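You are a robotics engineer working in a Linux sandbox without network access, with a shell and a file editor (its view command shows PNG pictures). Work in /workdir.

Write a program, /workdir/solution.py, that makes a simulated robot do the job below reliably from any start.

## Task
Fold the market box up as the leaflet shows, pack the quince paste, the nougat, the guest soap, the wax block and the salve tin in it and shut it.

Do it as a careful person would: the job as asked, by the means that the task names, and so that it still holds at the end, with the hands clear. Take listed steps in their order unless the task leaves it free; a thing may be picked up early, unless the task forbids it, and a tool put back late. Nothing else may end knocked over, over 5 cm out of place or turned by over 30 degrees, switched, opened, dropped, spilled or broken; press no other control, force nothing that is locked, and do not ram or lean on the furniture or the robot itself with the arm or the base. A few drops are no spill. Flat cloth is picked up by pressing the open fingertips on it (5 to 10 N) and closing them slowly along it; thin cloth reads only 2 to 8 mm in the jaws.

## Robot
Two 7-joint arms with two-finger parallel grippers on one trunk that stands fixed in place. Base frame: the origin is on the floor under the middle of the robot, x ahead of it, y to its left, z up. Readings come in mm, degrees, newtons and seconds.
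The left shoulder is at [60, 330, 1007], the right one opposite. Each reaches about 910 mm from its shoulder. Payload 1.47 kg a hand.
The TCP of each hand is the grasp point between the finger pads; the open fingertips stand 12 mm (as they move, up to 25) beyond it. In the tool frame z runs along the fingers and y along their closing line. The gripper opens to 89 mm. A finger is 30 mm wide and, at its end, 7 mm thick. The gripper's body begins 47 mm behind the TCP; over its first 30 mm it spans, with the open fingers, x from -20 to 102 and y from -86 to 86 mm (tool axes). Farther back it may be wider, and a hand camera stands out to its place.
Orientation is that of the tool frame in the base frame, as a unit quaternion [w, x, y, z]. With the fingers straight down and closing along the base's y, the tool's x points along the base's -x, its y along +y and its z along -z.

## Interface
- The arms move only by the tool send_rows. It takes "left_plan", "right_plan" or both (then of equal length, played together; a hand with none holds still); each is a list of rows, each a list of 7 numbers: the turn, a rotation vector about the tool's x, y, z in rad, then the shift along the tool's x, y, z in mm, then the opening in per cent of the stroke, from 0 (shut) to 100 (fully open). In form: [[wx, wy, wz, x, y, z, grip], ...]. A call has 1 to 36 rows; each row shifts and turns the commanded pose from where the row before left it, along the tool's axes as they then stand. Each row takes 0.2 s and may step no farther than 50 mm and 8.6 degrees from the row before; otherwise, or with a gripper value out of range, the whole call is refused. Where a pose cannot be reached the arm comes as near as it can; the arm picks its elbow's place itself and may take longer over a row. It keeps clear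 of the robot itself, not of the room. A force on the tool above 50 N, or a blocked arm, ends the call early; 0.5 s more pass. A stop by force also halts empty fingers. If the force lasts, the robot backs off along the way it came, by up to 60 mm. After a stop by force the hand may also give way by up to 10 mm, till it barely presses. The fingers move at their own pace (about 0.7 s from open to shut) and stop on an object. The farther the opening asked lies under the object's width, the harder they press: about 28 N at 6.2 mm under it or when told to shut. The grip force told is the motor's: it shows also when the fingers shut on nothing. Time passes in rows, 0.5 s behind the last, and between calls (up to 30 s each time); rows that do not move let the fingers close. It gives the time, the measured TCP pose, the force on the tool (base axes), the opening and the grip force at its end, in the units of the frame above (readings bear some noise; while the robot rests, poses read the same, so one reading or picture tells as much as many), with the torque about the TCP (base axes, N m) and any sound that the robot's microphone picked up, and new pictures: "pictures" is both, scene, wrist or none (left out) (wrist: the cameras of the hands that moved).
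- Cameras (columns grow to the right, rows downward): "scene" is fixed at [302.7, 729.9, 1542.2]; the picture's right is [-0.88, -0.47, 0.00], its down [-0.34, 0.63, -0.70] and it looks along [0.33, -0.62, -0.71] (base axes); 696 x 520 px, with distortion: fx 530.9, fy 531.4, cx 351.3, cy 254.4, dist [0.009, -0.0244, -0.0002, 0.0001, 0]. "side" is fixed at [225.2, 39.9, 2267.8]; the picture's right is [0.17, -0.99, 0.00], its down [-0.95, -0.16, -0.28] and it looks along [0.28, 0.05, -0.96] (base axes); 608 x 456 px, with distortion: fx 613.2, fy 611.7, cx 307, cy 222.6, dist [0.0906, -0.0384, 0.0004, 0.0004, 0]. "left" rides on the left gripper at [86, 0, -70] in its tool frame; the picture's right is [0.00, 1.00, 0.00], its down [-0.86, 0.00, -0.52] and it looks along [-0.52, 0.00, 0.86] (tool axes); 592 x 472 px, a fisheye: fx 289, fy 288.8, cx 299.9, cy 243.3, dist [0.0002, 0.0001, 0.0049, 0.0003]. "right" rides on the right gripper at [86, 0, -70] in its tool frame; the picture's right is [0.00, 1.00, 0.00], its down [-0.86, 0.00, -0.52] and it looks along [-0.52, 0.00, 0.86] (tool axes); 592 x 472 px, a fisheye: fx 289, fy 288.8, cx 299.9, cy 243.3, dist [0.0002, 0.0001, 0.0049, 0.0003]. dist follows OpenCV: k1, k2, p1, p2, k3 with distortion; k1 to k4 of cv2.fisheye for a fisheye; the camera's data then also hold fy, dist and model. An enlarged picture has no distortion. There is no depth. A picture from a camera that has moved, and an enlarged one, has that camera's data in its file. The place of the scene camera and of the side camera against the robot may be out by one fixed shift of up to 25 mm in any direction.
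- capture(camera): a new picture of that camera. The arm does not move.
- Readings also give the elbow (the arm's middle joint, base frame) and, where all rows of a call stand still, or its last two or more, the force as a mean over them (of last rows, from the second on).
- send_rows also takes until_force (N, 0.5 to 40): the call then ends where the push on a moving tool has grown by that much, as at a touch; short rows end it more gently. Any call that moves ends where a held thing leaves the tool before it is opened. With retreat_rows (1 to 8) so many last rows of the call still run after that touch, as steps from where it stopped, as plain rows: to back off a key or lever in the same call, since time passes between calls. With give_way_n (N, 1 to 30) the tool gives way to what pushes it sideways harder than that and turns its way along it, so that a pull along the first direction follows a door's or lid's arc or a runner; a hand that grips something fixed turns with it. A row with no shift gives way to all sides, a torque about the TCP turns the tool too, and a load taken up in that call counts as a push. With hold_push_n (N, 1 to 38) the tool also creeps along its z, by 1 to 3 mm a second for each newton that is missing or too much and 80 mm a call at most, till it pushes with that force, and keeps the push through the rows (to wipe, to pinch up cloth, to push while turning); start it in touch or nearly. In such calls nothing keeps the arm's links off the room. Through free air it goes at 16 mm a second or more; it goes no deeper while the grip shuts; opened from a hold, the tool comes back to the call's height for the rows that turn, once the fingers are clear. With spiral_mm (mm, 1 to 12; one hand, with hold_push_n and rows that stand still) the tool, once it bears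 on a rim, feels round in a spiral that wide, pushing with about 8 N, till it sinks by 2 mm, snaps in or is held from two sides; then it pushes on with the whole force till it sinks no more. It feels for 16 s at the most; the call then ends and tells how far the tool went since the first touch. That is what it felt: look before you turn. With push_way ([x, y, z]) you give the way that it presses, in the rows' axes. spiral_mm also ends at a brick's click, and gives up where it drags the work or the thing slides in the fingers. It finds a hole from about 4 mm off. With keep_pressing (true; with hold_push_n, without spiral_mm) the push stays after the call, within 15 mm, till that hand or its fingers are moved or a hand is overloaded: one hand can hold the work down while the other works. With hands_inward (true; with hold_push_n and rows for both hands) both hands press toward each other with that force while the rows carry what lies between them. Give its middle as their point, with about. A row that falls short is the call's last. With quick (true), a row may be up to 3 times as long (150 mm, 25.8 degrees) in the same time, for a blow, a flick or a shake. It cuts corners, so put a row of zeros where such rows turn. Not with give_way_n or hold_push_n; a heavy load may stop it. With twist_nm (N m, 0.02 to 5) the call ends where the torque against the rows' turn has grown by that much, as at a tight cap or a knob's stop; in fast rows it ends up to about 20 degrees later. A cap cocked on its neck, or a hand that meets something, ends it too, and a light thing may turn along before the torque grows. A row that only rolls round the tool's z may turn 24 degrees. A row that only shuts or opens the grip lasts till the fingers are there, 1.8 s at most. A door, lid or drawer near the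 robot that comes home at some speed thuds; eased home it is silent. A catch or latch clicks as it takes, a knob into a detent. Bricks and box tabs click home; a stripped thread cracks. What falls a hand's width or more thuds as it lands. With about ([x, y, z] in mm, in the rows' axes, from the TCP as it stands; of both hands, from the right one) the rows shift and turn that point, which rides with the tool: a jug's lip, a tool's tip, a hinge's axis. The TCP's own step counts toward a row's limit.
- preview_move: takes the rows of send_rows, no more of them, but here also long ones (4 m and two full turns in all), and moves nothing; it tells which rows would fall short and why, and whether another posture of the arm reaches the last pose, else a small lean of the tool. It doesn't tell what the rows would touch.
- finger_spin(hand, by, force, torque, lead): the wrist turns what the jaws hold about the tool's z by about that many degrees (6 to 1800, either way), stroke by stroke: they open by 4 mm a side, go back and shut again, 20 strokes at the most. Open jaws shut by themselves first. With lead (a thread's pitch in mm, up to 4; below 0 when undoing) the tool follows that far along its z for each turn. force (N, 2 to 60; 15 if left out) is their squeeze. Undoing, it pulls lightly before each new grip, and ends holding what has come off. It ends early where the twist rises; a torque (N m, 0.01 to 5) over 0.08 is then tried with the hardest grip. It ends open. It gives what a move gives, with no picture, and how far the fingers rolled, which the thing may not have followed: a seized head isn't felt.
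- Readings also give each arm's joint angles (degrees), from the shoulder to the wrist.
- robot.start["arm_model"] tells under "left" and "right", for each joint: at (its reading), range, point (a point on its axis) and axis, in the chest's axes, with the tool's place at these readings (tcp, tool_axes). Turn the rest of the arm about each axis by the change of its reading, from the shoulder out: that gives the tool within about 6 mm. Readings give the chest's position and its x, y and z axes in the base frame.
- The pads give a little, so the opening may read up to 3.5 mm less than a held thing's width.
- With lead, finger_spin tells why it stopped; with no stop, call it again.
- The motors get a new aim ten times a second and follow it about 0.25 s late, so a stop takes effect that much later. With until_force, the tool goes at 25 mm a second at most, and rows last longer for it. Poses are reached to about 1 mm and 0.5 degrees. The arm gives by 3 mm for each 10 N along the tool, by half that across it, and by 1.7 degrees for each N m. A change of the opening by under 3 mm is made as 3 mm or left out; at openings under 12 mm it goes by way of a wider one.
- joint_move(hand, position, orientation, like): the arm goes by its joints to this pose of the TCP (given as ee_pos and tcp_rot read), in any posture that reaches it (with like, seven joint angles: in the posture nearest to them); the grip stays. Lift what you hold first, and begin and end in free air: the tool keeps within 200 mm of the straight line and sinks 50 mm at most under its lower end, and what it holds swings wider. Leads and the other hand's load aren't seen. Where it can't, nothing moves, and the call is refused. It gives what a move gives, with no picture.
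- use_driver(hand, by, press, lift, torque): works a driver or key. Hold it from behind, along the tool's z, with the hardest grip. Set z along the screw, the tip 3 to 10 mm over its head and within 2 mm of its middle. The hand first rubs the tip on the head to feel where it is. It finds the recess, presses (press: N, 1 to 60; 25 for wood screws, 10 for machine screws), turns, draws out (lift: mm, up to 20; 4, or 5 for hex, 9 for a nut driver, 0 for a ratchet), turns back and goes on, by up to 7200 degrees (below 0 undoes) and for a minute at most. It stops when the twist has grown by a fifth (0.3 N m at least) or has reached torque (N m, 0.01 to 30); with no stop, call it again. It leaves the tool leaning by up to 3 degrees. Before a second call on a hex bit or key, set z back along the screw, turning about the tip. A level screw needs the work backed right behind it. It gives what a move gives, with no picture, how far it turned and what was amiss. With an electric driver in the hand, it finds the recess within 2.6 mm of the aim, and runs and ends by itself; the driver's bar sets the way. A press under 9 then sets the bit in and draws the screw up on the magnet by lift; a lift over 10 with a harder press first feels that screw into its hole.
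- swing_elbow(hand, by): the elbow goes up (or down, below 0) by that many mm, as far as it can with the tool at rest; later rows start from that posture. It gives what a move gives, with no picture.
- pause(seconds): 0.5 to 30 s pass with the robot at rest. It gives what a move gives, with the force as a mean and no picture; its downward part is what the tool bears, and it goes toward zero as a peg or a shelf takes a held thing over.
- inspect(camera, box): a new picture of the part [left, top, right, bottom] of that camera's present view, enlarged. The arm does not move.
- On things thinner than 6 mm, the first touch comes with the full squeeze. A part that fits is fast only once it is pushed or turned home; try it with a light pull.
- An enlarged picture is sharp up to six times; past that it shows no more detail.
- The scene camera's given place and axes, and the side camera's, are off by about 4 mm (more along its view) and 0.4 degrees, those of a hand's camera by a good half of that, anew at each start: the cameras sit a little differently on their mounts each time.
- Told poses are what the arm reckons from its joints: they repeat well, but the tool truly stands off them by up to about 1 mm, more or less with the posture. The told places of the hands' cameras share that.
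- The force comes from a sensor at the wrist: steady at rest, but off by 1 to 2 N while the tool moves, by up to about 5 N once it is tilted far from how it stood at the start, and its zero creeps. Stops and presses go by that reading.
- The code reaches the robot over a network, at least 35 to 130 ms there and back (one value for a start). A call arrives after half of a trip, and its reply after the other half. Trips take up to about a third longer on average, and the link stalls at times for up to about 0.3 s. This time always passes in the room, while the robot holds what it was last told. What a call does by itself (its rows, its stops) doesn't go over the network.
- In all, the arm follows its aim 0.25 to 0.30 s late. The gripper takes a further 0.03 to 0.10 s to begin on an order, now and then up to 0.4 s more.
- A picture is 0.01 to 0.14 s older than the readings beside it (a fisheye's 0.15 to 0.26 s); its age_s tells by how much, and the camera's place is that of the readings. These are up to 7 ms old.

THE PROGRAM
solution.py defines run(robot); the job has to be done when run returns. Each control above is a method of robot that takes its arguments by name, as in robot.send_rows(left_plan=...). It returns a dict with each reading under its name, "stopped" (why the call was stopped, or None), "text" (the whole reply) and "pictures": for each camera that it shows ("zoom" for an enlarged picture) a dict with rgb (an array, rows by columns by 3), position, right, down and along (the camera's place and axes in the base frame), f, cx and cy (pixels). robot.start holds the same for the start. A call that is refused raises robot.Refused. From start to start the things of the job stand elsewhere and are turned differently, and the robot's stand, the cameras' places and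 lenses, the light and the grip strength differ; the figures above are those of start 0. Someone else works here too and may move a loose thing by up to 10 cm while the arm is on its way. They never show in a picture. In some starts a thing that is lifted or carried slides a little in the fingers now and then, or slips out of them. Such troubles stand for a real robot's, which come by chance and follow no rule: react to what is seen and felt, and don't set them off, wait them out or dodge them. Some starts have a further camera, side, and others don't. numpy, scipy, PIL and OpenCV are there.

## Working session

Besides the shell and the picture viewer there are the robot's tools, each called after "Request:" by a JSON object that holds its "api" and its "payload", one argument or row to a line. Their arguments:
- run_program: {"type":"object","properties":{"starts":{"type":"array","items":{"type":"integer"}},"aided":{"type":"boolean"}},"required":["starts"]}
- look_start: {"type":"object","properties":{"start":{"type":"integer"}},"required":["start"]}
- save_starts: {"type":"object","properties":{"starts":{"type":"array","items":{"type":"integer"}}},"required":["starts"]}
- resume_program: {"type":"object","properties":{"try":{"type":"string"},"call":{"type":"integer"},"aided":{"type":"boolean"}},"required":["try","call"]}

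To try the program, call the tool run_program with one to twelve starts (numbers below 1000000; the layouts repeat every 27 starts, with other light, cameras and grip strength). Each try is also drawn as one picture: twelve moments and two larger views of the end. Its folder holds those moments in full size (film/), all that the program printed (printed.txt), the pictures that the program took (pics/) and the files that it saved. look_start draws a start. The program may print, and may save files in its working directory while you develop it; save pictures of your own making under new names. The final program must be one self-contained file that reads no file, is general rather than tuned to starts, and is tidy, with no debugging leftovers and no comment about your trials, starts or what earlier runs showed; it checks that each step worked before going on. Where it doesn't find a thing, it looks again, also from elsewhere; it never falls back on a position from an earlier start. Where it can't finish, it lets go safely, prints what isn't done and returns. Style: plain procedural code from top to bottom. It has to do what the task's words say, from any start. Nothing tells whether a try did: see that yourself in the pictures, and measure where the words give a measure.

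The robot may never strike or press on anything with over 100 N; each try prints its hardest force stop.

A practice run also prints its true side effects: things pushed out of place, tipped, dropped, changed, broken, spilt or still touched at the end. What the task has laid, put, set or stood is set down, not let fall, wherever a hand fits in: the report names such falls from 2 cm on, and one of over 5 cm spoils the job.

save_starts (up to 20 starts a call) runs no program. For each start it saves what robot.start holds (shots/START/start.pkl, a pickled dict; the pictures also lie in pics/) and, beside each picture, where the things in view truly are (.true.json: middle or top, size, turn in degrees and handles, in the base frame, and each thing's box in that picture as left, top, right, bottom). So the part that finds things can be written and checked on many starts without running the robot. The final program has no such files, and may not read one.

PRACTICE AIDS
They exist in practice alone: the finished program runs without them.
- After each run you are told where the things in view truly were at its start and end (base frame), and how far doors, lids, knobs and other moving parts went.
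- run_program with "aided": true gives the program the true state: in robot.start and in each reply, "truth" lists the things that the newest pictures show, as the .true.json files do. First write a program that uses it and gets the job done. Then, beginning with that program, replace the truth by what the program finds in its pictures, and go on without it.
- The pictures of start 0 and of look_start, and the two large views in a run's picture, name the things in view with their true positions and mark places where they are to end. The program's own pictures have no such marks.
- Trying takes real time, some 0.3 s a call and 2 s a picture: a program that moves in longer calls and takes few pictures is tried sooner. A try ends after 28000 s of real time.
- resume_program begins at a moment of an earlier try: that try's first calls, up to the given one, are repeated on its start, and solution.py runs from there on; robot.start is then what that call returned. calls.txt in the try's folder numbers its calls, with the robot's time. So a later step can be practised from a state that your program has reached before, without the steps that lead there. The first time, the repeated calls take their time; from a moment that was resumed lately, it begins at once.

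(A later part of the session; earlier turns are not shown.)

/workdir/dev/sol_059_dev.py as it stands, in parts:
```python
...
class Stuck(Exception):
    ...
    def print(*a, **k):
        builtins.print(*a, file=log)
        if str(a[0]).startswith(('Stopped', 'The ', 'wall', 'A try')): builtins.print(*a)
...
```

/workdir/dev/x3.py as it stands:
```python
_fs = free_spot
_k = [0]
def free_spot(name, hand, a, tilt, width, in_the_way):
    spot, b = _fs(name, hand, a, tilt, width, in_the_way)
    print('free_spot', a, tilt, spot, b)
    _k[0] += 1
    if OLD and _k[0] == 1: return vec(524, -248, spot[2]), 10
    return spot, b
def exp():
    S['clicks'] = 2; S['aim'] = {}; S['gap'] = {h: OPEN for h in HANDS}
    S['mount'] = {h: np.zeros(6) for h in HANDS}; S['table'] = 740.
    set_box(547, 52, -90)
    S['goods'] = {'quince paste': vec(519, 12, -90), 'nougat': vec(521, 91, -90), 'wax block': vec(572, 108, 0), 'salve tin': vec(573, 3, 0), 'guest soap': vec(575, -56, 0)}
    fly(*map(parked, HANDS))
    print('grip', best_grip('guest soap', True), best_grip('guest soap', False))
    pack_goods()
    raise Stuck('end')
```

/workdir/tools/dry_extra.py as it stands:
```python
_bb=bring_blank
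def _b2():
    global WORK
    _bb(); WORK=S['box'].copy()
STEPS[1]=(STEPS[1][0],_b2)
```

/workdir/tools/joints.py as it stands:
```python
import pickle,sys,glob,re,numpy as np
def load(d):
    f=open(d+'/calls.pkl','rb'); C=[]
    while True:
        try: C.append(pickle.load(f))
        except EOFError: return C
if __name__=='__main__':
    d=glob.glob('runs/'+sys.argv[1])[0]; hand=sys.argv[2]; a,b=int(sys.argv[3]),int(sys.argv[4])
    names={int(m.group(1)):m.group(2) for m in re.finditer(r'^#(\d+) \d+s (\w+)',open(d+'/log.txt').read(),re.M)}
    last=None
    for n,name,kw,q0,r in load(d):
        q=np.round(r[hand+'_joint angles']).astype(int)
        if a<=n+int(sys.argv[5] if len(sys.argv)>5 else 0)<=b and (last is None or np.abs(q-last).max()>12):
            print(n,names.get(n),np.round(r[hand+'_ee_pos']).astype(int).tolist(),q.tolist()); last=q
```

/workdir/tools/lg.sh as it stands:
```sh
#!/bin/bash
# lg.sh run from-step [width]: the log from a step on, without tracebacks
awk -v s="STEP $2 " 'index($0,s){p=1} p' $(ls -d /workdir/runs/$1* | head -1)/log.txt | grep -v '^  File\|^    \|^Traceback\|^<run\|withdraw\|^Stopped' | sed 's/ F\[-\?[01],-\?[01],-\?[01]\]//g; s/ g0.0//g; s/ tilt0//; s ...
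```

```bash
cd /workdir && cat tools/build.sh && cat dev/shim.py | head -120; cat src/e_fold.py | sed -n 380,440p
```

```text
#!/bin/bash
# build.sh [dev settings] [experiment file]  (no argument: final program)
cd /workdir; cat src/[a-e]_*.py > solution.py
if [ -n "$1" ]; then cat dev/shim.py $2 >> solution.py; printf "SCENE=CHEAT=False; LAST=99; FROM=''; EXP=None\n$1\n" >> solution.py; fi
python3 -m py_compile solution.py && rm -rf __pycache__


# ======== development shim
import pickle as _pk, copy as _cp, glob as _gl, sys as _sys, traceback as _tb
_D = {'n': 0, 'T': {}, 'looks': [], 'marks': [], 'step': ''}
_call0, _go0, _look0, _fit0, _run0, _recheck0, _scan0 = call, go, look, fit_box, run, recheck, scan_hinge
_SHORT = {'left side': 'left side', 'front wall': 'front', 'wall top': 'rim', 'inner wall': 'inner', 'back wall': 'back', 'lid flap': 'flap',
          'right lid wing': 'right wing', 'left lid wing': 'left wing'}
def _state():
    st = {k: v for k, v in S.items() if k != 'robot'}
    st['reply'] = {k: v for k, v in S['reply'].items() if k not in ('pictures', 'text', 'truth')}
    return _cp.deepcopy(st)
def _note(r):
    for t in r.get('truth') or []:
        n = t['name'].replace('market box ', '')
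        _D['T'][_SHORT.get(n, n)] = dict(t, t=r.get('t', S['reply']['t']))
def call(name, **kw):
    _D['n'] += 1
    q0 = {h: S['reply'][h + '_joint angles'] for h in HANDS}
    r = _call0(name, **kw); _note(r)
    if name not in ('capture', 'pause'):
        with open('calls.pkl', 'ab') as f_: _pk.dump((_D['n'], name, kw, q0, {k: v for k, v in r.items() if k not in ('pictures', 'truth')}), f_)
    extra = [l for l in r['text'].split('\n') if l.startswith(('heard', 'stopped', 'stops')) or 'out of reach' in l or 'other arm' in l]
    if name not in ('capture', 'pause'):
        s = ''
        for h in HANDS:
            if h + '_plan' in kw:
                p, R = pose(h); g = gap_of(h); J = r[h + '_joint angles']
                s += ' %s%s F%s g%.1f' % (h[0].upper(), np.round(L(p + R[:, 2] * tip_ahead(g))).astype(int).tolist(), np.round(rz(-S['box'][2]) @ r[h + '_force']).astype(int).tolist(), g)
                if J[5] < 10: s += ' J6=%.0f' % J[5]
                if abs(J[0]) > 140: s += ' J1=%.0f' % J[0]
                if abs(J[6]) > 160: s += ' J7=%.0f' % J[6]
        f = _sys._getframe(1)
        while f.f_code.co_name in ('go', 'fly', 'call', '_go0'): f = f.f_back
        print(('#%d %.0fs %s' % (_D['n'], r['t'], f.f_code.co_name) + s).replace(', ', ','), ' | '.join(e[:130] for e in extra).replace('the force on the tool changed by as much as was asked', 'touch').split('; the commanded')[0])
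    return r
def look(*hands):
    time.sleep(.3); views = []; replies = []
    for h in hands:
        call('capture', camera=h); views.append(make_view(h, S['reply']))
        replies.append((h, _D['n'], {k: v for k, v in S['reply']['pictures'][h].items() if k != 'rgb'}))
    if SCENE and _sys._getframe(1).f_code.co_name not in ('survey_views', 'close_views', 'see_blank', 'take', 'pack_good', 'shift_good'): call('capture', camera='scene')
    _D['looks'].append(dict(S=_state(), cams=replies, T=_cp.deepcopy(_D['T']), by=[_sys._getframe(i).f_code.co_name for i in (1, 2)], step=_D['step']))
    _pk.dump(_D['looks'], open('looks.pkl', 'wb'))
    return views
def _truthline():
    b = _D['T'].get('market box')
    if not b: return ''
    e = rz(-b['yaw']) @ vec(*(S['box'][:2] - b['centre'][:2]), 0)
    return 'err(%.1f,%.1f,%.1f) tilt%d%s ' % (e[0], e[1], wrap(S['box'][2] - b['yaw']), b['tilt'], '' if b['t'] > S['reply']['t'] - 2 else ' OLD') + ' '.join(
        '%s=%.0f/%.0f' % (''.join(w[0] for w in n.split()) if ' ' in n else n, v['now'], S['angles'].get(n, 0)) for n, v in _D['T'].items()
        if 'now' in v and v['t'] > S['reply']['t'] - 2 and abs(v['now'] - S['angles'].get(n, 0)) > 3.5)
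def fit_box(views, names, *a, **kw):
    b = S['box'].copy(); share = _fit0(views, names, *a, **kw)
    who = _sys._getframe(1).f_code.co_name
    if who == 'locate': who = '@' + _sys._getframe(2).f_code.co_name
    if who != 'find_blank' or kw.get('calibrate'):
        print('   fit %s L%d %.2f' % (who, len(_D['looks']) - 1, share), np.round(S['box'], 1).tolist(), 'z%.1f' % S['table'], 'moved', np.round(S['box'] - b, 1).tolist(), _truthline())
    t = _D['T'].get('market box')
    if CHEAT and who[0] == '@' and t:
        if t['tilt'] < 5 and (np.abs(S['box'][:2] - t['centre'][:2]).max() > 2.5 or abs(wrap(S['box'][2] - t['yaw'])) > 1.5):
            set_box(*t['centre'][:2], t['yaw']); print('   CHEAT')
        elif t['tilt'] >= 5: S['box'] = b
        for n, v in _D['T'].items():
            if 'now' in v and v['t'] > S['reply']['t'] - 2 and n in S['angles']: S['angles'][n] = v['now']
    return share
def T(tag=''):
    call('capture', camera='scene'); b = _D['T']['market box']; e = L((*b['centre'][:2], 740))
    print('   T', tag, 'box at (%.0f,%.0f,%.1f) tilt%d' % (e[0], e[1], wrap(b['yaw'] - S['box'][2]), b['tilt']), ' '.join(
        '%s=%.0f' % (''.join(w[0] for w in n.split()) if ' ' in n else n, v['now']) for n, v in _D['T'].items() if 'now' in v and v['t'] > S['reply']['t'] - .5 and abs(v['now']) > 3),
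        '|', ' '.join('%s F%s M%s g%.1f' % (h[0].upper(), np.round(rz(-S['box'][2]) @ S['reply'][h + '_force']).astype(int).tolist(), np.round(rz(-S['box'][2]) @ S['reply'][h + '_ft_torque'], 2).tolist(), gap_of(h)) for h in HANDS).replace(', ', ','))
def _gooderr(n, p):
    t = _D['T'].get(n)
    return '%s%s' % (n[:2], np.round(p).astype(int).tolist()) + (' err(%.1f,%.1f,%.0f) z%d tilt%d' % (*(p[:2] - t['centre'][:2]), wrap(p[2] - t['yaw'] + 30 * (n == 'wax block'), GOODS[n]['repeat']), t['centre'][2], t['tilt']) if t else '')
def recheck(views, names):
    m = _recheck0(views, names)
    if names: print('   see L%d' % (len(_D['looks']) - 1), ' '.join(n + ' NONE' if n in m else _gooderr(n, S['goods'][n]) for n in names))
    return m
def scan_hinge(views, h):
    a = _scan0(views, h); t = _D['T'].get(h, {})
    print('   scan L%d %s %d true %s%s' % (len(_D['looks']) - 1, h, a, t.get('now'), ' OLD' * (t.get('t', 0) < S['reply']['t'] - 3)))
    return a
def _wrap(i, what, step):
    def f():
        if _D.get('resume') is not None:
            if i < _D['resume']['i']: return
            S.update(_D['resume']['S']); S['reply'].update(S['robot'].start); _D['n'] = _D['resume']['n']; _D['T'] = _D['resume']['T']; _D['resume'] = None
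        if i > LAST: return
        _D['step'] = step.__name__
        _D['marks'].append(dict(i=i, S=_state(), n=_D['n'], T=_cp.deepcopy(_D['T']))); _pk.dump(_D['marks'], open('marks.pkl', 'wb'))
        print('==== STEP %d %s after call %d  wall %.0f' % (i, step.__name__, _D['n'], time.time() - _D['t0']))
        try: step()
        except Stuck: _tb.print_exc(limit=-3, file=_sys.stdout); call('capture', camera='scene'); raise
        if i == 0: print('   edge', np.round(S['edge'], 3), ' '.join(_gooderr(n, p) for n, p in S['goods'].items()))
    return what, f
def run(robot):
    global print
    _D['t0'] = time.time(); log = open('log.txt', 'w', buffering=1); import builtins
    def print(*a, **k):
        builtins.print(*a, file=log)
        if str(a[0]).startswith(('Stopped', 'The ', 'wall', 'A try')): builtins.print(*a)
    _tb_print = _tb.print_exc
    _tb.print_exc = lambda limit=None, file=None: _tb_print(limit=limit, file=log)
    S['reply'] = dict(robot.start); _note(robot.start)
    if robot.start['t'] > .5:
        ms = [m for k in FROM.split() for f in _gl.glob('/workdir/runs/%s*/marks.pkl' % k) for m in _pk.load(open(f, 'rb'))]
        if EXP: ms += [dict(k, n=k['cams'][-1][1]) for r in FROM.split() for f in _gl.glob('/workdir/runs/%s*/looks.pkl' % r) for k in _pk.load(open(f, 'rb'))]
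        _D['resume'] = min(ms, key=lambda m: abs(m['S']['reply']['t'] - robot.start['t']) + np.abs(np.array(m['S']['reply']['left_ee_pos']) - robot.start['left_ee_pos']).sum() / 10)
        if EXP: _D['resume']['i'] = EXP[0]; STEPS[EXP[0]] = ('experiment', EXP[1])
    STEPS[:] = [_wrap(i, *s) for i, s in enumerate(STEPS)]
    _run0(robot)
    print('wall %.0f sim %.0f' % (time.time() - _D['t0'], S['reply']['t']))
    go(right=[flank(-75, 58, 10), flank(-110, 80, 20)])
    go(left=[on_top(4, 87), on_top(1, 89), on_top(-1.5)], step=5)
    go(left=[here('left', (0, 5, 25)), here('left', (0, 60, 80))])
    S['angles'].update(back=89, flap=87)
    return bent(look(*HANDS), 'lid', 92, 7)


def shut_lid():
    """One try at shutting the lid. A lid that has not caught springs back, and is looked for that way."""
    try:
        return lid_down()
    finally:
        S['angles'].update(back=46, lid=32, flap=50)


def shut_box():
    y = S['box'][1]
    poses = [(edge_x(y) + 75, y, -70), (edge_x(0) + 90, 0, -35), (edge_x(-20) + 115, -20, 0)]
    persist('the box could not be turned for shutting', carry_box, poses)
    persist('the lid does not stay shut', shut_lid)


# ---------------------------------------------------------------- the job

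STEPS = [('finding the things', survey),
         ("bringing the blank to the table's edge", bring_blank),
         ('folding up the side walls', fold_sides),
         ('folding in the ears', fold_ears),
         ('folding and locking the front wall', fold_front),
         ('folding up the back wall', fold_back),
         ("folding the lid's flap", fold_flap),
         ("folding the lid's wings", fold_wings),
         ('setting the box back on the table', set_for_packing),
         ('packing the goods', pack_goods),
         ('shutting the box', shut_box)]


def withdraw():
    """Let go of everything and lift the hands clear."""
    for hand in HANDS:
        try:
            put_down(hand)
            fly(**{hand: parked(hand)}, speed=1)
        except (Stuck, S['robot'].Refused) as trouble:
            print('The %s hand could not be lifted clear: %s' % (hand, trouble))


def run(robot):
    S.clear()
    S.update({'robot': robot, 'reply': dict(robot.start), 'aim': {}, 'angles': {}, 'table': 740., 'table doubt': 15,
              'gap': {hand: robot.start[hand + '_finger_gap'] for hand in HANDS},
              'mount': {hand: np.zeros(6) for hand in HANDS}, 'box': np.zeros(3), 'clicks': 0})
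    for i, (_, step) in enumerate(STEPS):
        try:
            step()
        except Exception as trouble:
            print('Stopped: %s. Not done: %s.' % (trouble, ', '.join(what for what, _ in STEPS[i:])))
            break
    else:
        print('The box is folded, packed and shut.')
    withdraw()
```

```bash
cd /workdir && tools/build.sh "SCENE=True; FROM='054_start30'; EXP=(9, exp); OLD=False" dev/x3.py && awk 'length>120' src/*.py; ls runs | tail -20
```

```text
059_start22
059_start33
059_start35
059_start39
059_start9
060_start108
060_start109
060_start110
060_start111
060_start115
060_start119
060_start121
060_start125
060_start131
060_start132
060_start133
060_start134
061_start111
062_start111
063_start111
```

Request:
{"api": "resume_program", "payload": {
  "try": "060_start111",
  "call": 305,
  "aided": true
}}

```text
start 111: the program ran to its end; ended at 578 s after 45 calls; force stops 0; side effects: none; picture: runs/064_start111/film.png
truly, at the start (base frame, mm): market box middle [601.0, 21.0, 741.0], turned 21.0 degrees; quince paste middle [695.0, -334.0, 750.0], turned -152.0 degrees; market box inside top [600.0, 22.0, 742.0], turned 21.0 degrees; nougat middle [876.0, -127.0, 750.0], turned 141.0 degrees; guest soap middle [528.0, -212.0, 750.0], turned 110.0 degrees; wax block middle [602.0, 415.0, 750.0], turned 79.0 degrees; salve tin middle [563.0, 552.0, 750.0], turned -7.0 degrees; market box left lid wing middle [437.0, 162.0, 741.0], turned to 0.0 degrees (shut 90.0, open 0.0); market box lid middle [533.0, 196.0, 741.0], turned to -0.0 degrees (shut 90.0, open 0.0); market box lid flap middle [502.0, 277.0, 741.0], turned to 0.0 degrees (shut 90.0, open 0.0); market box left back ear middle [462.0,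 70.0, 741.0], turned to 0.0 degrees (shut 90.0, open 0.0); market box back wall middle [566.0, 110.0, 741.0], turned to -0.0 degrees (shut 90.0, open 0.0); market box right lid wing middle [627.0, 235.0, 741.0], turned to 0.0 degrees (shut 90.0, open 0.0); market box left front ear middle [531.0, -110.0, 741.0], turned to -0.0 degrees (shut 90.0, open 0.0); market box right back ear middle [670.0, 150.0, 741.0], turned to 0.0 degrees (shut 90.0, open 0.0); market box left side middle [496.0, -19.0, 741.0], turned to 0.0 degrees (shut 90.0, open 0.0)
truly, at the end (base frame, mm): market box middle [547.0, 52.0, 741.0], turned -90.0 degrees; quince paste middle [519.0, 13.0, 752.0], turned -90.0 degrees; market box inside top [549.0, 52.0, 742.0], turned -90.0 degrees; nougat middle [521.0, 92.0, 752.0], turned -91.0 degrees; guest soap middle [577.0, 51.0, 752.0], turned 180.0 degrees; wax block middle [572.0, 108.0, 752.0], turned -30.0 degrees; salve tin middle [573.0, 3.0, 752.0], turned -123.0 degrees; market box left side middle [547.0, 138.0, 767.0], turned to 90.0 degrees (shut 90.0, open 0.0); market box wall top middle [479.0, 52.0, 792.0], turned to 83.8 degrees (shut 90.0, open 0.0); market box front wall middle [477.0, 52.0, 767.0], turned to 89.5 degrees (shut 90.0, open 0.0); market box inner wall middle [483.0, 52.0, 767.0], turned to 95.3 degrees (shut 90.0, open 0.0); market box left back ear middle [617.0, 110.0, 766.0], turned to 87.1 degrees (shut 90.0, open 0.0); market box left lid wing middle [712.0, 133.0, 819.0], turned to 93.3 degrees (shut 90.0, open 0.0); market box right side middle [547.0, -35.0, 767.0], turned to 88.9 degrees (shut 90.0, open 0.0)
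truly, parts that move: market box left lid wing turns from 90 (shut) to 0 (open) degrees: 0 at the start, 0 to 93.3 on the way, 93.3 at the end; market box lid turns from 90 (shut) to 0 (open) degrees: -0 at the start, -0.6 to -0 on the way, -0.6 at the end; market box lid flap turns from 90 (shut) to 0 (open) degrees: 0 at the start, 0 to 44.1 on the way, 44.1 at the end; market box left back ear turns from 90 (shut) to 0 (open) degrees: 0 at the start, 0 to 87.1 on the way, 87.1 at the end; market box back wall turns from 90 (shut) to 0 (open) degrees: -0 at the start, -0 to 30.9 on the way, 30.9 at the end; market box right lid wing turns from 90 (shut) to 0 (open) degrees: 0 at the start, 0 to 93.4 on the way, 93.4 at the end; market box left front ear turns from 90 (shut) to 0 (open) degrees: -0 at the start, -0 to 89.6 on the way, 89.6 at the end; market box right back ear turns from 90 (shut) to 0 (open) degrees: 0 at the start, 0 to 89 on the way, 89 at the end
Stopped: end. Not done: experiment, shutting the box.
wall 141 sim 578
```

```bash
cd /workdir && tools/lg.sh 064_start111 9 200 | head -80; python3 tools/joints.py 064_start111 right 0 999
```

```text
==== STEP 9 exp after call 326  wall 0
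#327 516s exp L[-311,-116,240] R[415,-118,240] 
grip (np.float64(34.38971751438706), 'right', np.float64(270.0), 0, 56, 80) (np.float64(7.689705767183788), 'right', np.float64(90.0), 43, 56, 80)
#328 520s take R[113,20,57] g79.9 
   see L0 gu[574, -55, 0] err(-0.5,1.2,0) z750
#330 521s take R[107,28,32] g79.9 
#331 523s take R[107,27,12] g79.9 
#332 524s take R[108,27,13] g64.8 
#333 526s take R[107,27,12] g55.9 
free_spot 90.38798524964315 43 [ 572.         -164.          752.41756633] 58.144964321832816
#334 528s shift_good R[216,25,18] F[0,2,0] g55.9 
#335 530s set_down R[216,25,12] F[0,2,1] g55.9 row 2 (right hand): touch
#336 531s shift_good R[218,24,15] F[0,2,1] g69.9 
#337 532s shift_good R[218,24,64] F[0,2,0] g69.9 
   see L1 gu[572, -163, 148] err(0.9,2.0,-0) z750
#339 535s take R[219,16,52] g79.9 
   see L2 gu[572, -163, 148] err(0.8,2.3,-0) z750
#341 536s take R[214,26,26] g79.9 
#342 538s take R[215,25,7] g79.9 
#343 538s take R[215,24,9] g64.8 
#344 540s take R[215,24,8] g55.9 
#345 544s pack_good R[0,30,67] g55.9 
   fit @pack_good L3 0.85 [546.5, 53.3, -90.0] z740.0 moved [-0.5, 1.3, 0.0] err(-1.3,-0.5,0.0) 
#347 545s pack_good R[0,30,67] g55.9 
#348 548s set_down R[0,31,13] g55.9 row 13 (right hand): touch
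#349 550s pack_good R[0,31,14] g60.8 
#350 551s pack_good R[0,31,114] g60.8 
   see L4 gu[577, 52, 0] err(0.0,1.1,-0) z752
#352 556s pack_goods L[-309,-118,240] R[-5,0,130] g88.8 
   see L5 quince paste NONE no[522, 91, 89] err(1.3,-0.6,-0) z752 wa[573, 105, 64] err(1.2,-3.0,4) z752 tilt0 sa[575, 1, 0] err(1.6,-1.6,3) z752 tilt0 gu[580, 50, 0] err(2.6,-0.8,-0) z752 tilt0
#355 559s from_above L[-102,80,250] R[99,81,250] g88.8 
#357 562s unwind 
#358 563s unwind 
#359 564s unwind 
#360 565s unwind 
#361 566s unwind 
#362 567s unwind 
   fit @overview L6 0.81 [549.6, 51.6, -90.2] z740.0 moved [3.0, -1.7, -0.2] err(0.4,2.6,-0.2) 
   see L6 qu[521, 13, 89] err(2.3,0.2,-1) z752
#367 570s put_down L[-102,77,249] g14.0 
#370 576s put_down R[97,78,249] g88.8 
wall 141 sim 578
327 exp [429, -363, 1004] [-4, -20, -1, 131, 0, 69, -5]
328 take [567, -72, 809] [11, 29, 5, 113, 62, 45, -124]
334 shift_good [564, -177, 774] [4, 24, 7, 128, 96, 28, -136]
339 take [563, -167, 808] [15, 23, 3, 114, -1, 43, -39]
345 pack_good [577, 52, 829] [28, 42, 12, 80, -10, 58, -48]
352 pack_goods [546, 58, 883] [51, 35, -17, 84, 11, 62, 122]
355 from_above [627, -46, 1002] [35, 35, -14, 63, 8, 83, 82]
371 withdraw [430, -364, 1004] [14, -21, -17, 131, -6, 69, 1]
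```

```bash
cd /workdir && cat tools/joints.py; sed -n 1,200p runs/064_start111/calls.txt | tail -22 | cut -c1-260; diff <(cat bak/src_060/*.py) <(cat src/*.py)
```

```text
import pickle,sys,glob,re,numpy as np
def load(d):
    f=open(d+'/calls.pkl','rb'); C=[]
    while True:
        try: C.append(pickle.load(f))
        except EOFError: return C
if __name__=='__main__':
    d=glob.glob('runs/'+sys.argv[1])[0]; hand=sys.argv[2]; a,b=int(sys.argv[3]),int(sys.argv[4])
    names={int(m.group(1)):m.group(2) for m in re.finditer(r'^#(\d+) \d+s (\w+)',open(d+'/log.txt').read(),re.M)}
    last=None
    for n,name,kw,q0,r in load(d):
        q=np.round(r[hand+'_joint angles']).astype(int)
        if a<=n+int(sys.argv[5] if len(sys.argv)>5 else 0)<=b and (last is None or np.abs(q-last).max()>12):
            print(n,names.get(n),np.round(r[hand+'_ee_pos']).astype(int).tolist(),q.tolist()); last=q
179 283.8 s send_rows
180 288.0 s send_rows
181 290.1 s send_rows
182 293.1 s send_rows
183 296.6 s send_rows
184 298.5 s send_rows
185 299.3 s send_rows
186 302.4 s send_rows
187 302.8 s capture
188 304.8 s send_rows
189 305.9 s send_rows
190 310.7 s send_rows
191 311.7 s send_rows
192 314.0 s send_rows
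193 315.3 s send_rows
194 316.3 s send_rows
195 320.4 s send_rows
196 322.0 s send_rows
197 325.7 s send_rows
198 328.4 s send_rows
199 333.4 s send_rows
200 335.2 s send_rows
39a40,43
> def excess(x):
>     return np.maximum(x, 0)
> 
> 
772c776
<     """Rows let an elbow wander: bring it back, high and a little outward. For hands in free air."""
---
>     """Rows let an elbow wander and may turn a wrist over: bring them back, with the hand upright. For free air."""
776,778c780,782
<         toward = outward(hand, p - 247 * R[:, 2])
<         natural = vec(mirror * toward - 30, 28, 30, 110, 0, 55, mirror * (toward - tilt_and_yaw(hand, (p, R))[1]))
<         target = dict(hand=hand, position=p.tolist(), orientation=vec(*S['reply'][hand + '_tcp_rot']).tolist())
---
>         toward, yaw = outward(hand, p - 247 * R[:, 2]), tilt_and_yaw(hand, (p, R))[1]
>         natural = vec(mirror * toward - 30, 28, 30, 110, 0, 55, mirror * (toward - yaw))
>         upright = np.roll(Rotation.from_matrix(down(yaw)).as_quat(), 1).tolist()
781c785
<             if abs(joints[2] - 20) < 25:
---
>             if abs(joints[2] - 20) < 25 and abs(joints[4]) < 100 and joints[5] > 0:
784c788,789
<                 call('joint_move', like=(joints + share * (natural - joints)).tolist(), **target)
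---
>                 call('joint_move', hand=hand, position=p.tolist(), orientation=upright,
>                      like=(joints + share * (natural - joints)).tolist())
963a969,977
> def wrist_bend(d, R):
>     """How far the tool points under the forearm's line, or aside from it; d leads from the shoulder to the wrist."""
>     length, level = np.linalg.norm(d, axis=-1), unit(d * (1, 1, 0))
>     dip = np.arccos(np.clip((length ** 2 + 427 ** 2 - 297 ** 2) / (2 * 427 * length), -1, 1))
>     slope = np.degrees(np.arcsin(d[..., 2] / length) - dip) - 21
>     under, aside = level @ R[:, 2] * sind(slope) - R[2, 2] * cosd(slope), np.cross(level, R[:, 2])[..., 2]
>     return np.degrees(np.arcsin(np.minimum(np.hypot(excess(under), aside), 1)) - np.arcsin(excess(-under)))
> 
> 
966,971c980,982
<     d = tips - 270 * R[..., 2] - SHOULDER[hand]
<     length = np.linalg.norm(d, axis=-1, keepdims=True)
<     dip = np.arccos(np.clip((length ** 2 + 427 ** 2 - 297 ** 2) / (2 * 427 * length), -1, 1))
<     forearm = unit(d) * np.cos(dip) - unit((0, 0, 1) - unit(d) * unit(d)[..., 2:]) * np.sin(dip)
<     bend = np.degrees(np.arccos(np.clip((forearm * R[..., 2]).sum(-1), -1, 1)))
<     return np.maximum(length[..., 0] - 708, 0) + 4 * np.maximum(31 - bend, 0) + np.maximum(280 - length[..., 0], 0)
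---
>     d = tips - 270 * R[:, 2] - SHOULDER[hand]
>     length = np.linalg.norm(d, axis=-1)
>     return excess(length - 708) + excess(280 - length) + 4 * excess(14 - wrist_bend(d, R))
987c998
<     body = tips[..., None, :] + [(x, y, -100) for x, y in ((110, 0), (-57, 0), (0, 86), (0, -86))] @ R.T
---
>     body = tips[..., None, :] + [(110, 0, -100), (-57, 0, -100), (0, 86, -100), (0, -86, -100), (-50, 0, -180)] @ R.T
995c1006
<     return 8 * np.maximum(4 - clear, 0) + .5 * np.maximum(15 - tall, 0)
---
>     return 8 * excess(4 - clear) + .5 * excess(15 - tall)
1088c1099
< def free_spot(name, hand, tilt, width, in_the_way):
---
> def free_spot(name, hand, a, tilt, width, in_the_way):
1094,1096c1105,1107
<     cost = (.2 * np.linalg.norm(spots - start, axis=1) + 1.5 * np.maximum(distance - 650, 0)
<             + 4 * np.maximum(in_the_way(spots) + radius(name) + 15, 0)
<             + 2 * np.maximum(95 - room(spots), 0) + 50 * ((spots[:, 1] < 0) != (hand == 'right')))
---
>     cost = (.2 * np.linalg.norm(spots - start, axis=1) + 1.5 * excess(distance - 650)
>             + 4 * excess(in_the_way(spots) + radius(name) + 15)
>             + 2 * excess(95 - room(spots)) + 50 * ((spots[:, 1] < 0) != (hand == 'right')))
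1098c1109
<         cost += 5 * np.maximum(radius(name) + 32 - off_good(n, spots), 0)
---
>         cost += 5 * excess(radius(name) + 32 - off_good(n, spots))
1102c1113
<             cost += 5 * np.maximum(min(55, room(start)) - room(between), 0)
---
>             cost += 5 * excess(min(55, room(start)) - room(between))
1104c1115
<                 cost += 5 * np.maximum(min(70, off_tray(start)) - off_tray(between), 0)
---
>                 cost += 5 * excess(min(70, off_tray(start)) - off_tray(between))
1106,1110c1117,1125
<     for i in np.argsort(cost)[:600]:
<         a = outward(hand, spots[i])
<         choices.append((cost[i] + 10 * arm_strain(hand, spots[i], grip_rotation(a, tilt)), i, a))
<     _, i, a = min(choices)
<     return spots[i], a
---
>     for b in outward(hand, start) + np.arange(-90, 91, 15):
>         twist = abs(wrap(b - bearing((spots - SHOULDER[hand]).T)))
>         total = (cost + hand_crowding(name, spots, grip_rotation(b, tilt), width + 14)
>                  + .2 * twist + 2 * excess(twist - 80))
>         for s in (.33, .67, 1):
>             total += 10 * arm_strain(hand, start + (spots - start) * s, grip_rotation(a + (b - a) * s, tilt))
>         choices.append((total.min(), total.argmin(), b))
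>     _, i, b = min(choices)
>     return spots[i], b
1127,1131c1142,1152
<     spot, b = free_spot(name, hand, tilt, width, in_the_way)
<     way = np.linspace(grip_point(place, tilt), spot, 12)
<     lift = vec(0, 0, 62 if from_tray else 27 if passes_others(name, way) else 9)
<     p, R, _ = tip_at(spot, grip_rotation(b, tilt), width)
<     fly(**{hand: [here(hand, lift), (p + lift, R, 0), (p + (0, 0, 6), R, 0)]}, speed=1, holding=True)
---
>     start = grip_point(place, tilt)
>     a = outward(hand, start) + wrap(a - outward(hand, start))
>     spot, b = free_spot(name, hand, a, tilt, width, in_the_way)
> 
>     def at(s, height):
>         p = start + (spot - start) * s + (0, 0, height)
>         return tip_at(p, grip_rotation(a + (b - a) * s, tilt), width)[:2] + (0,)
> 
>     lift = 62 if from_tray else 27 if passes_others(name, np.linspace(start, spot, 12)) else 9
>     fly(**{hand: [here(hand, (0, 0, lift))] + [at(s, lift) for s in (.33, .67, 1)] + [at(1, 6)]},
>         speed=1, holding=True)
1134c1155
<     set_down(hand, (p, R))
---
>     set_down(hand, at(1, 0))
1189a1211,1212
>             go(**{hand: raised(hand, 200)}, short_ok=True)
>         unwind(*HANDS)
1258,1261d1280
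< 
< 
< def excess(x):
<     return np.maximum(x, 0)
```

```bash
cd /workdir && cat > /tmp/q.py <<'E'
import sys; sys.path.insert(0,'tools')
from joints import load
import numpy as np
for n,name,kw,q0,r in load('runs/064_start111'):
    if n>=355:
        print(n,name,kw.get('hand'), np.round(kw.get('like',[])).tolist(), np.round(r['left_joint angles']).tolist(), np.round(r['right_joint angles']).tolist(), r['text'][:150].replace('\n',' | ') if name=='joint_move' else '')
E
python3 /tmp/q.py
```

```text
355 send_rows None [] [-8.0, 27.0, 34.0, 77.0, -15.0, 80.0, 86.0] [35.0, 35.0, -14.0, 63.0, 8.0, 83.0, 82.0] 
357 joint_move right [-3.0, 28.0, 30.0, 110.0, 0.0, 55.0, 87.0] [-8.0, 27.0, 34.0, 77.0, -15.0, 80.0, 86.0] [32.0, 35.0, -9.0, 63.0, 5.0, 83.0, 84.0] t: 562.3 | left_ee_pos: [627.0, 155.2, 1015.3] | left_tcp_rot: [0.0, 0.866, 0.499, -0.004] | left_force: [-0.2, -0.5, -0.3] | left_ft_torque: [0.07, -0.01, -0
358 joint_move right [14.0, 31.0, 11.0, 87.0, 2.0, 69.0, 85.0] [-8.0, 27.0, 34.0, 77.0, -15.0, 80.0, 86.0] [32.0, 35.0, -9.0, 63.0, 5.0, 83.0, 84.0] t: 563.2 | left_ee_pos: [627.0, 155.2, 1015.3] | left_tcp_rot: [0.0, 0.866, 0.499, -0.004] | left_force: [-0.2, -0.4, -0.4] | left_ft_torque: [0.06, -0.02, 0.
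359 joint_move right [-3.0, 28.0, 30.0, 110.0, 0.0, 55.0, 87.0] [-8.0, 27.0, 34.0, 77.0, -15.0, 80.0, 86.0] [32.0, 35.0, -9.0, 63.0, 5.0, 83.0, 84.0] t: 564.0 | left_ee_pos: [627.0, 155.2, 1015.3] | left_tcp_rot: [0.0, 0.866, 0.499, -0.004] | left_force: [-0.2, -0.4, -0.4] | left_ft_torque: [0.06, -0.03, 0.
360 joint_move right [21.0, 33.0, 3.0, 77.0, 4.0, 74.0, 85.0] [-8.0, 27.0, 34.0, 77.0, -15.0, 80.0, 86.0] [32.0, 35.0, -9.0, 63.0, 5.0, 83.0, 84.0] t: 564.9 | left_ee_pos: [627.0, 155.2, 1015.3] | left_tcp_rot: [0.0, 0.866, 0.499, -0.004] | left_force: [-0.1, -0.3, -0.4] | left_ft_torque: [0.04, -0.01, -0
361 joint_move right [14.0, 31.0, 11.0, 87.0, 2.0, 69.0, 85.0] [-8.0, 27.0, 34.0, 77.0, -15.0, 80.0, 86.0] [32.0, 35.0, -9.0, 63.0, 5.0, 83.0, 84.0] t: 565.8 | left_ee_pos: [627.0, 155.2, 1015.3] | left_tcp_rot: [0.0, 0.866, 0.499, -0.004] | left_force: [-0.2, -0.4, -0.3] | left_ft_torque: [0.05, -0.02, 0.
362 joint_move right [-3.0, 28.0, 30.0, 110.0, 0.0, 55.0, 87.0] [-8.0, 27.0, 34.0, 77.0, -15.0, 80.0, 86.0] [30.0, 35.0, -5.0, 63.0, 3.0, 82.0, 85.0] t: 566.6 | left_ee_pos: [627.0, 155.1, 1015.3] | left_tcp_rot: [0.0, 0.866, 0.499, -0.004] | left_force: [0.0, -0.6, -0.3] | left_ft_torque: [0.08, -0.01, -0.
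367 send_rows None [] [-7.0, 28.0, 34.0, 77.0, -15.0, 80.0, 86.0] [30.0, 35.0, -5.0, 63.0, 3.0, 82.0, 85.0] 
368 send_rows None [] [-27.0, -22.0, 19.0, 131.0, 7.0, 69.0, -11.0] [30.0, 35.0, -5.0, 63.0, 3.0, 82.0, 85.0] 
370 send_rows None [] [-27.0, -22.0, 19.0, 131.0, 7.0, 70.0, -11.0] [30.0, 35.0, -5.0, 63.0, 3.0, 82.0, 85.0] 
371 send_rows None [] [-27.0, -22.0, 19.0, 131.0, 7.0, 70.0, -11.0] [14.0, -21.0, -17.0, 131.0, -6.0, 69.0, 1.0] 
```

```bash
cd /workdir && for s in 109 131 133 134; do ls runs/060_start$s/pics | grep -v json | tail -14 | tr '\n' ' '; echo; done; cat tools/crop.py
```

```text
340_left.png 346_left.png 348_left.png 354_left.png 360_left.png 362_right.png 368_right.png 373_right.png 376_right.png 378_right.png 384_right.png 390_right.png 397_left.png 398_right.png 
331_left.png 334_right.png 344_right.png 346_right.png 352_right.png 358_right.png 360_right.png 363_left.png 364_right.png 366_right.png 372_right.png 379_right.png 385_left.png 386_right.png 
288_left.png 293_left.png 297_left.png 304_left.png 310_left.png 312_right.png 318_right.png 323_right.png 326_right.png 328_right.png 334_right.png 340_right.png 347_left.png 348_right.png 
269_left.png 275_left.png 278_right.png 281_left.png 282_right.png 285_right.png 292_right.png 297_right.png 299_right.png 301_right.png 308_right.png 314_right.png 320_left.png 321_right.png 
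import sys,cv2,numpy as np
# crop.py x0 y0 x1 y1 cols width files...
x0,y0,x1,y1,cols,w=map(int,sys.argv[1:7]); ims=[]
for f in sys.argv[7:]:
    im=cv2.imread(f)[y0:y1,x0:x1]; im=cv2.resize(im,None,fx=w/im.shape[1],fy=w/im.shape[1],interpolation=cv2.INTER_CUBIC)
    cv2.putText(im,f.split('/')[-1][:-4],(4,16),0,0.5,(0,255,255),1); ims.append(im)
while len(ims)%cols: ims.append(ims[0]*0)
cv2.imwrite('/workdir/view/a.png',np.vstack([np.hstack(ims[i:i+cols]) for i in range(0,len(ims),cols)]))
```

```bash
cd /workdir && python3 tools/crop.py 0 0 592 472 2 592 runs/060_start109/pics/384_right.png runs/060_start131/pics/372_right.png runs/060_start133/pics/334_right.png runs/060_start134/pics/308_right.png
```

```text
(no output)
```

View /workdir/view/a.png

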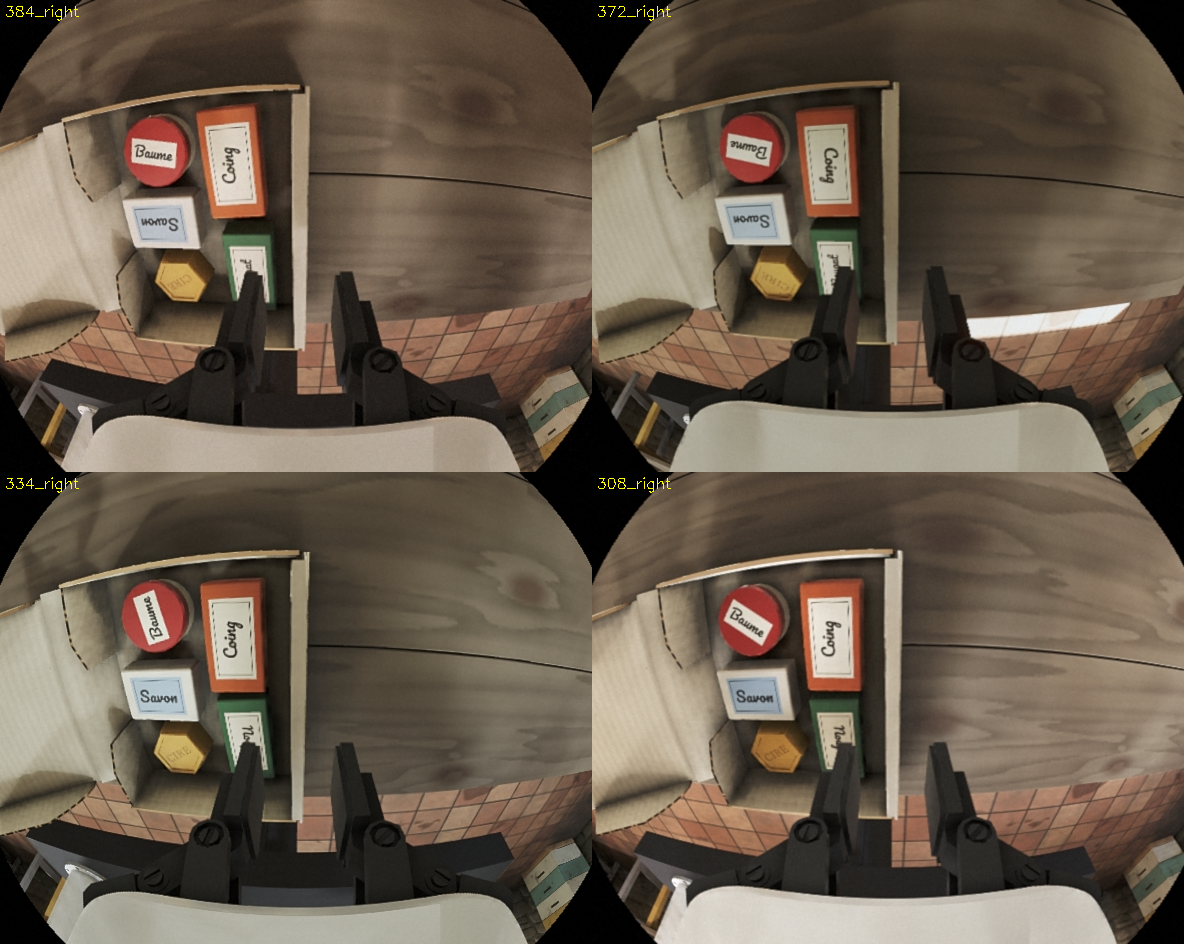

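```bash
cd /workdir && tools/build.sh && python3 -m pyflakes solution.py 2>&1 | head; cat > /tmp/u.py <<'E'
import ast,re
s=open('/workdir/solution.py').read(); t=ast.parse(s)
for n in t.body:
    names=[n.name] if isinstance(n,(ast.FunctionDef,ast.ClassDef)) else [x.id for x in getattr(n,'targets',[]) if isinstance(x,ast.Name)]
    for k in names:
        if len(re.findall(r'\b'+k+r'\b',s))<2: print('unused',k)
E
python3 /tmp/u.py; time timeout 560 python3 tools/dry.py 0 9 20 2>&1 | tail -30 | cut -c1-220
```

```text
python3.13: No module named pyflakes
0 x407 y40 n 276 t373 jm 5 | 
9 x497 y40 n 297 t390 jm 5 | 
20 x491 y40 n 310 t399 jm 6 | 
real	0m11.635s
user	0m12.125s
sys	0m0.436s
```

```bash
cd /workdir && cp solution.py bak/solution_v2.py && cp -r src bak/src_065 && python3 -c "
for l in (3,6,8,9,12,14,15,16,17,19,23,24): print(l, 135+l)"
```

```text
3 138
6 141
8 143
9 144
12 147
14 149
15 150
16 151
17 152
19 154
23 158
24 159
```

Request:
{"api": "run_program", "payload": {
  "starts": [138,141,143,144,147,149,150,151,152,154,158,159]
}}

```text
start 138: the program ran to its end; ended at 516 s after 309 calls; force stops 0; side effects: none; picture: runs/065_start138/film.png
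truly, at the start (base frame, mm): market box middle [601.0, 20.0, 741.0], turned 21.0 degrees; quince paste middle [695.0, -334.0, 750.0], turned -152.0 degrees; market box inside top [600.0, 22.0, 742.0], turned 21.0 degrees; nougat middle [876.0, -128.0, 750.0], turned 141.0 degrees; guest soap middle [528.0, -212.0, 750.0], turned 110.0 degrees; wax block middle [602.0, 415.0, 750.0], turned 79.0 degrees; salve tin middle [563.0, 552.0, 750.0], turned -7.0 degrees; market box left front ear middle [531.0, -110.0, 741.0], turned to -0.0 degrees (shut 90.0, open 0.0); market box left side middle [496.0, -19.0, 741.0], turned to 0.0 degrees (shut 90.0, open 0.0); market box left lid wing middle [437.0, 162.0, 741.0], turned to 0.0 degrees (shut 90.0, open 0.0); market box lid flap middle [502.0, 277.0, 741.0], turned to 0.0 degrees (shut 90.0, open 0.0); market box lid middle [533.0, 196.0, 741.0], turned to -0.0 degrees (shut 90.0, open 0.0); market box front wall middle [635.0, -69.0, 741.0], turned to -0.0 degrees (shut 90.0, open 0.0); market box wall top middle [645.0, -95.0, 741.0], turned to -0.0 degrees (shut 90.0, open 0.0); market box inner wall middle [655.0, -121.0, 741.0], turned to -0.0 degrees (shut 90.0, open 0.0); market box left back ear middle [462.0, 70.0, 741.0], turned to 0.0 degrees (shut 90.0, open 0.0)
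truly, at the end (base frame, mm): market box middle [578.0, -20.0, 741.0], turned 0.0 degrees; quince paste middle [619.0, -48.0, 752.0], turned 0.0 degrees; market box inside top [578.0, -19.0, 742.0], turned 0.0 degrees; nougat middle [541.0, -50.0, 752.0], turned 3.0 degrees; guest soap middle [579.0, 10.0, 752.0], turned -90.0 degrees; wax block middle [526.0, 5.0, 752.0], turned 59.0 degrees; salve tin middle [631.0, 4.0, 752.0], turned -30.0 degrees; market box left front ear middle [521.0, -88.0, 766.0], turned to 89.6 degrees (shut 90.0, open 0.0); market box wall top middle [578.0, -88.0, 792.0], turned to 83.9 degrees (shut 90.0, open 0.0); market box front wall middle [578.0, -91.0, 767.0], turned to 89.5 degrees (shut 90.0, open 0.0); market box inner wall middle [578.0, -85.0, 767.0], turned to 95.2 degrees (shut 90.0, open 0.0); market box lid flap middle [578.0, -81.0, 771.0], turned to 87.4 degrees (shut 90.0, open 0.0); market box left back ear middle [519.0, 47.0, 766.0], turned to 89.6 degrees (shut 90.0, open 0.0); market box right front ear middle [636.0, -88.0, 767.0], turned to 89.6 degrees (shut 90.0, open 0.0); market box back wall middle [578.0, 51.0, 767.0], turned to 87.6 degrees (shut 90.0, open 0.0); market box left lid wing middle [496.0, -17.0, 773.0], turned to 91.7 degrees (shut 90.0, open 0.0)
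truly, parts that move: market box left front ear turns from 90 (shut) to 0 (open) degrees: -0 at the start, -4.8 to 168.8 on the way, 89.6 at the end; market box left side turns from 90 (shut) to 0 (open) degrees: 0 at the start, -0.8 to 138.6 on the way, 90.1 at the end; market box left lid wing turns from 90 (shut) to 0 (open) degrees: 0 at the start, -0.1 to 172 on the way, 91.7 at the end; market box lid flap turns from 90 (shut) to 0 (open) degrees: 0 at the start, 0 to 104.2 on the way, 87.4 at the end; market box lid turns from 90 (shut) to 0 (open) degrees: -0 at the start, -0.7 to 92.3 on the way, 92.3 at the end; market box front wall turns from 90 (shut) to 0 (open) degrees: -0 at the start, -0.7 to 90.9 on the way, 89.5 at the end; market box wall top turns from 90 (shut) to 0 (open) degrees: -0 at the start, -0.2 to 99.2 on the way, 83.9 at the end; market box inner wall turns from 90 (shut) to 0 (open) degrees: -0 at the start, -0.2 to 108.1 on the way, 95.2 at the end
The box is folded, packed and shut.

start 141: the program ran to its end; ended at 554 s after 330 calls; force stops 0; side effects: none; picture: runs/065_start141/film.png
truly, at the start (base frame, mm): market box middle [656.0, 75.0, 741.0], turned 27.0 degrees; quince paste middle [580.0, -202.0, 750.0], turned -120.0 degrees; market box inside top [656.0, 76.0, 742.0], turned 27.0 degrees; nougat middle [747.0, -216.0, 750.0], turned -113.0 degrees; guest soap middle [660.0, -256.0, 750.0], turned -81.0 degrees; wax block middle [583.0, 445.0, 750.0], turned -109.0 degrees; salve tin middle [841.0, 452.0, 750.0], turned -138.0 degrees; market box lid flap middle [531.0, 319.0, 741.0], turned to 0.0 degrees (shut 90.0, open 0.0); market box lid middle [571.0, 242.0, 741.0], turned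 to 0.0 degrees (shut 90.0, open 0.0); market box right lid wing middle [660.0, 291.0, 741.0], turned to 0.0 degrees (shut 90.0, open 0.0); market box left lid wing middle [479.0, 199.0, 741.0], turned to 0.0 degrees (shut 90.0, open 0.0); market box back wall middle [613.0, 160.0, 741.0], turned to -0.0 degrees (shut 90.0, open 0.0); market box right back ear middle [712.0, 211.0, 741.0], turned to 0.0 degrees (shut 90.0, open 0.0); market box left back ear middle [514.0, 109.0, 741.0], turned to 0.0 degrees (shut 90.0, open 0.0); market box right side middle [756.0, 126.0, 741.0], turned to -0.0 degrees (shut 90.0, open 0.0); market box left side middle [557.0, 24.0, 741.0], turned to -0.0 degrees (shut 90.0, open 0.0)
truly, at the end (base frame, mm): market box middle [578.0, -16.0, 741.0], turned -1.0 degrees; quince paste middle [614.0, -46.0, 752.0], turned -1.0 degrees; market box inside top [578.0, -15.0, 742.0], turned -1.0 degrees; nougat middle [539.0, -43.0, 752.0], turned -1.0 degrees; guest soap middle [580.0, 13.0, 752.0], turned 89.0 degrees; wax block middle [525.0, 10.0, 752.0], turned -121.0 degrees; salve tin middle [631.0, 7.0, 752.0], turned -149.0 degrees; market box left front ear middle [520.0, -84.0, 766.0], turned to 89.6 degrees (shut 90.0, open 0.0); market box wall top middle [577.0, -84.0, 792.0], turned to 83.9 degrees (shut 90.0, open 0.0); market box front wall middle [577.0, -87.0, 767.0], turned to 89.5 degrees (shut 90.0, open 0.0); market box inner wall middle [577.0, -81.0, 767.0], turned to 95.2 degrees (shut 90.0, open 0.0); market box lid flap middle [577.0, -77.0, 772.0], turned to 87.8 degrees (shut 90.0, open 0.0); market box left back ear middle [520.0, 52.0, 766.0], turned to 89.5 degrees (shut 90.0, open 0.0); market box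 back wall middle [578.0, 56.0, 767.0], turned to 87.5 degrees (shut 90.0, open 0.0); market box right front ear middle [634.0, -85.0, 767.0], turned to 89.6 degrees (shut 90.0, open 0.0); market box left lid wing middle [496.0, -12.0, 773.0], turned to 92.6 degrees (shut 90.0, open 0.0)
truly, parts that move: market box lid flap turns from 90 (shut) to 0 (open) degrees: 0 at the start, 0 to 103.2 on the way, 87.8 at the end; market box lid turns from 90 (shut) to 0 (open) degrees: 0 at the start, -0.7 to 91.9 on the way, 91.9 at the end; market box right lid wing turns from 90 (shut) to 0 (open) degrees: 0 at the start, -0.1 to 172 on the way, 92.2 at the end; market box left lid wing turns from 90 (shut) to 0 (open) degrees: 0 at the start, -0.1 to 172 on the way, 92.6 at the end; market box back wall turns from 90 (shut) to 0 (open) degrees: -0 at the start, -1.7 to 90.5 on the way, 87.5 at the end; market box right back ear turns from 90 (shut) to 0 (open) degrees: 0 at the start, -4.4 to 167.6 on the way, 89.6 at the end; market box left back ear turns from 90 (shut) to 0 (open) degrees: 0 at the start, -4 to 170.1 on the way, 89.5 at the end; market box right side turns from 90 (shut) to 0 (open) degrees: -0 at the start, -0.1 to 138.4 on the way, 88.9 at the end
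The box is folded, packed and shut.

start 143: the program ran to its end; ended at 570 s after 345 calls; force stops 1, the hardest at 50 N; side effects: none; picture: runs/065_start143/film.png
truly, at the start (base frame, mm): market box middle [675.0, 152.0, 741.0], turned 41.0 degrees; quince paste middle [539.0, -154.0, 750.0], turned -1.0 degrees; market box inside top [674.0, 153.0, 742.0], turned 41.0 degrees; nougat middle [671.0, -293.0, 750.0], turned -161.0 degrees; guest soap middle [830.0, -161.0, 750.0], turned 70.0 degrees; wax block middle [555.0, 451.0, 750.0], turned -24.0 degrees; salve tin middle [670.0, 522.0, 750.0], turned 84.0 degrees; market box left lid wing middle [472.0, 228.0, 741.0], turned to 0.0 degrees (shut 90.0, open 0.0); market box lid middle [551.0, 293.0, 741.0], turned to -0.0 degrees (shut 90.0, open 0.0); market box lid flap middle [493.0, 358.0, 741.0], turned to 0.0 degrees (shut 90.0, open 0.0); market box left back ear middle [528.0, 150.0, 741.0], turned to 0.0 degrees (shut 90.0, open 0.0); market box back wall middle [611.0, 224.0, 741.0], turned to -0.0 degrees (shut 90.0, open 0.0); market box right lid wing middle [625.0, 362.0, 741.0], turned to 0.0 degrees (shut 90.0, open 0.0); market box right back ear middle [695.0, 297.0, 741.0], turned to 0.0 degrees (shut 90.0, open 0.0); market box left side middle [591.0, 78.0, 741.0], turned to -0.0 degrees (shut 90.0, open 0.0); market box right side middle [758.0, 226.0, 741.0], turned to -0.0 degrees (shut 90.0, open 0.0)
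truly, at the end (base frame, mm): market box middle [581.0, -16.0, 741.0], turned -1.0 degrees; quince paste middle [619.0, -48.0, 752.0], turned -179.0 degrees; market box inside top [581.0, -15.0, 742.0], turned -1.0 degrees; nougat middle [543.0, -48.0, 752.0], turned 0.0 degrees; guest soap middle [583.0, 14.0, 752.0], turned -91.0 degrees; salve tin middle [633.0, 6.0, 752.0], turned 71.0 degrees; market box left front ear middle [523.0, -83.0, 766.0], turned to 89.6 degrees (shut 90.0, open 0.0); market box wall top middle [580.0, -84.0, 792.0], turned to 84.8 degrees (shut 90.0, open 0.0); market box front wall middle [580.0, -87.0, 767.0], turned to 89.5 degrees (shut 90.0, open 0.0); market box inner wall middle [580.0, -81.0, 767.0], turned to 94.4 degrees (shut 90.0, open 0.0); market box lid flap middle [580.0, -77.0, 771.0], turned to 87.3 degrees (shut 90.0, open 0.0); market box left back ear middle [524.0, 53.0, 766.0], turned to 89.5 degrees (shut 90.0, open 0.0); market box back wall middle [582.0, 55.0, 767.0], turned to 87.6 degrees (shut 90.0, open 0.0); market box right front ear middle [637.0, -85.0, 767.0], turned to 89.6 degrees (shut 90.0, open 0.0); market box left side middle [495.0, -15.0, 767.0], turned to 89.9 degrees (shut 90.0, open 0.0); market box left lid wing middle [500.0, -12.0, 772.0], turned to 92.2 degrees (shut 90.0, open 0.0)
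truly, parts that move: market box left lid wing turns from 90 (shut) to 0 (open) degrees: 0 at the start, -0.2 to 172 on the way, 92.2 at the end; market box lid turns from 90 (shut) to 0 (open) degrees: -0 at the start, -1.4 to 92.5 on the way, 92.5 at the end; market box lid flap turns from 90 (shut) to 0 (open) degrees: 0 at the start, 0 to 104 on the way, 87.3 at the end; market box left back ear turns from 90 (shut) to 0 (open) degrees: 0 at the start, -3.7 to 168.5 on the way, 89.5 at the end; market box back wall turns from 90 (shut) to 0 (open) degrees: -0 at the start, -1.8 to 90.5 on the way, 87.6 at the end; market box right lid wing turns from 90 (shut) to 0 (open) degrees: 0 at the start, 0 to 172 on the way, 91.8 at the end; market box right back ear turns from 90 (shut) to 0 (open) degrees: 0 at the start, -5.4 to 169.7 on the way, 89.6 at the end; market box left side turns from 90 (shut) to 0 (open) degrees: -0 at the start, -0 to 137.9 on the way, 89.9 at the end
A try was broken off: stopped in row 6 (right hand): the force on the tool passed its limit at 50 N (the readings are from after the stop); the commanded pose is now the measured one.
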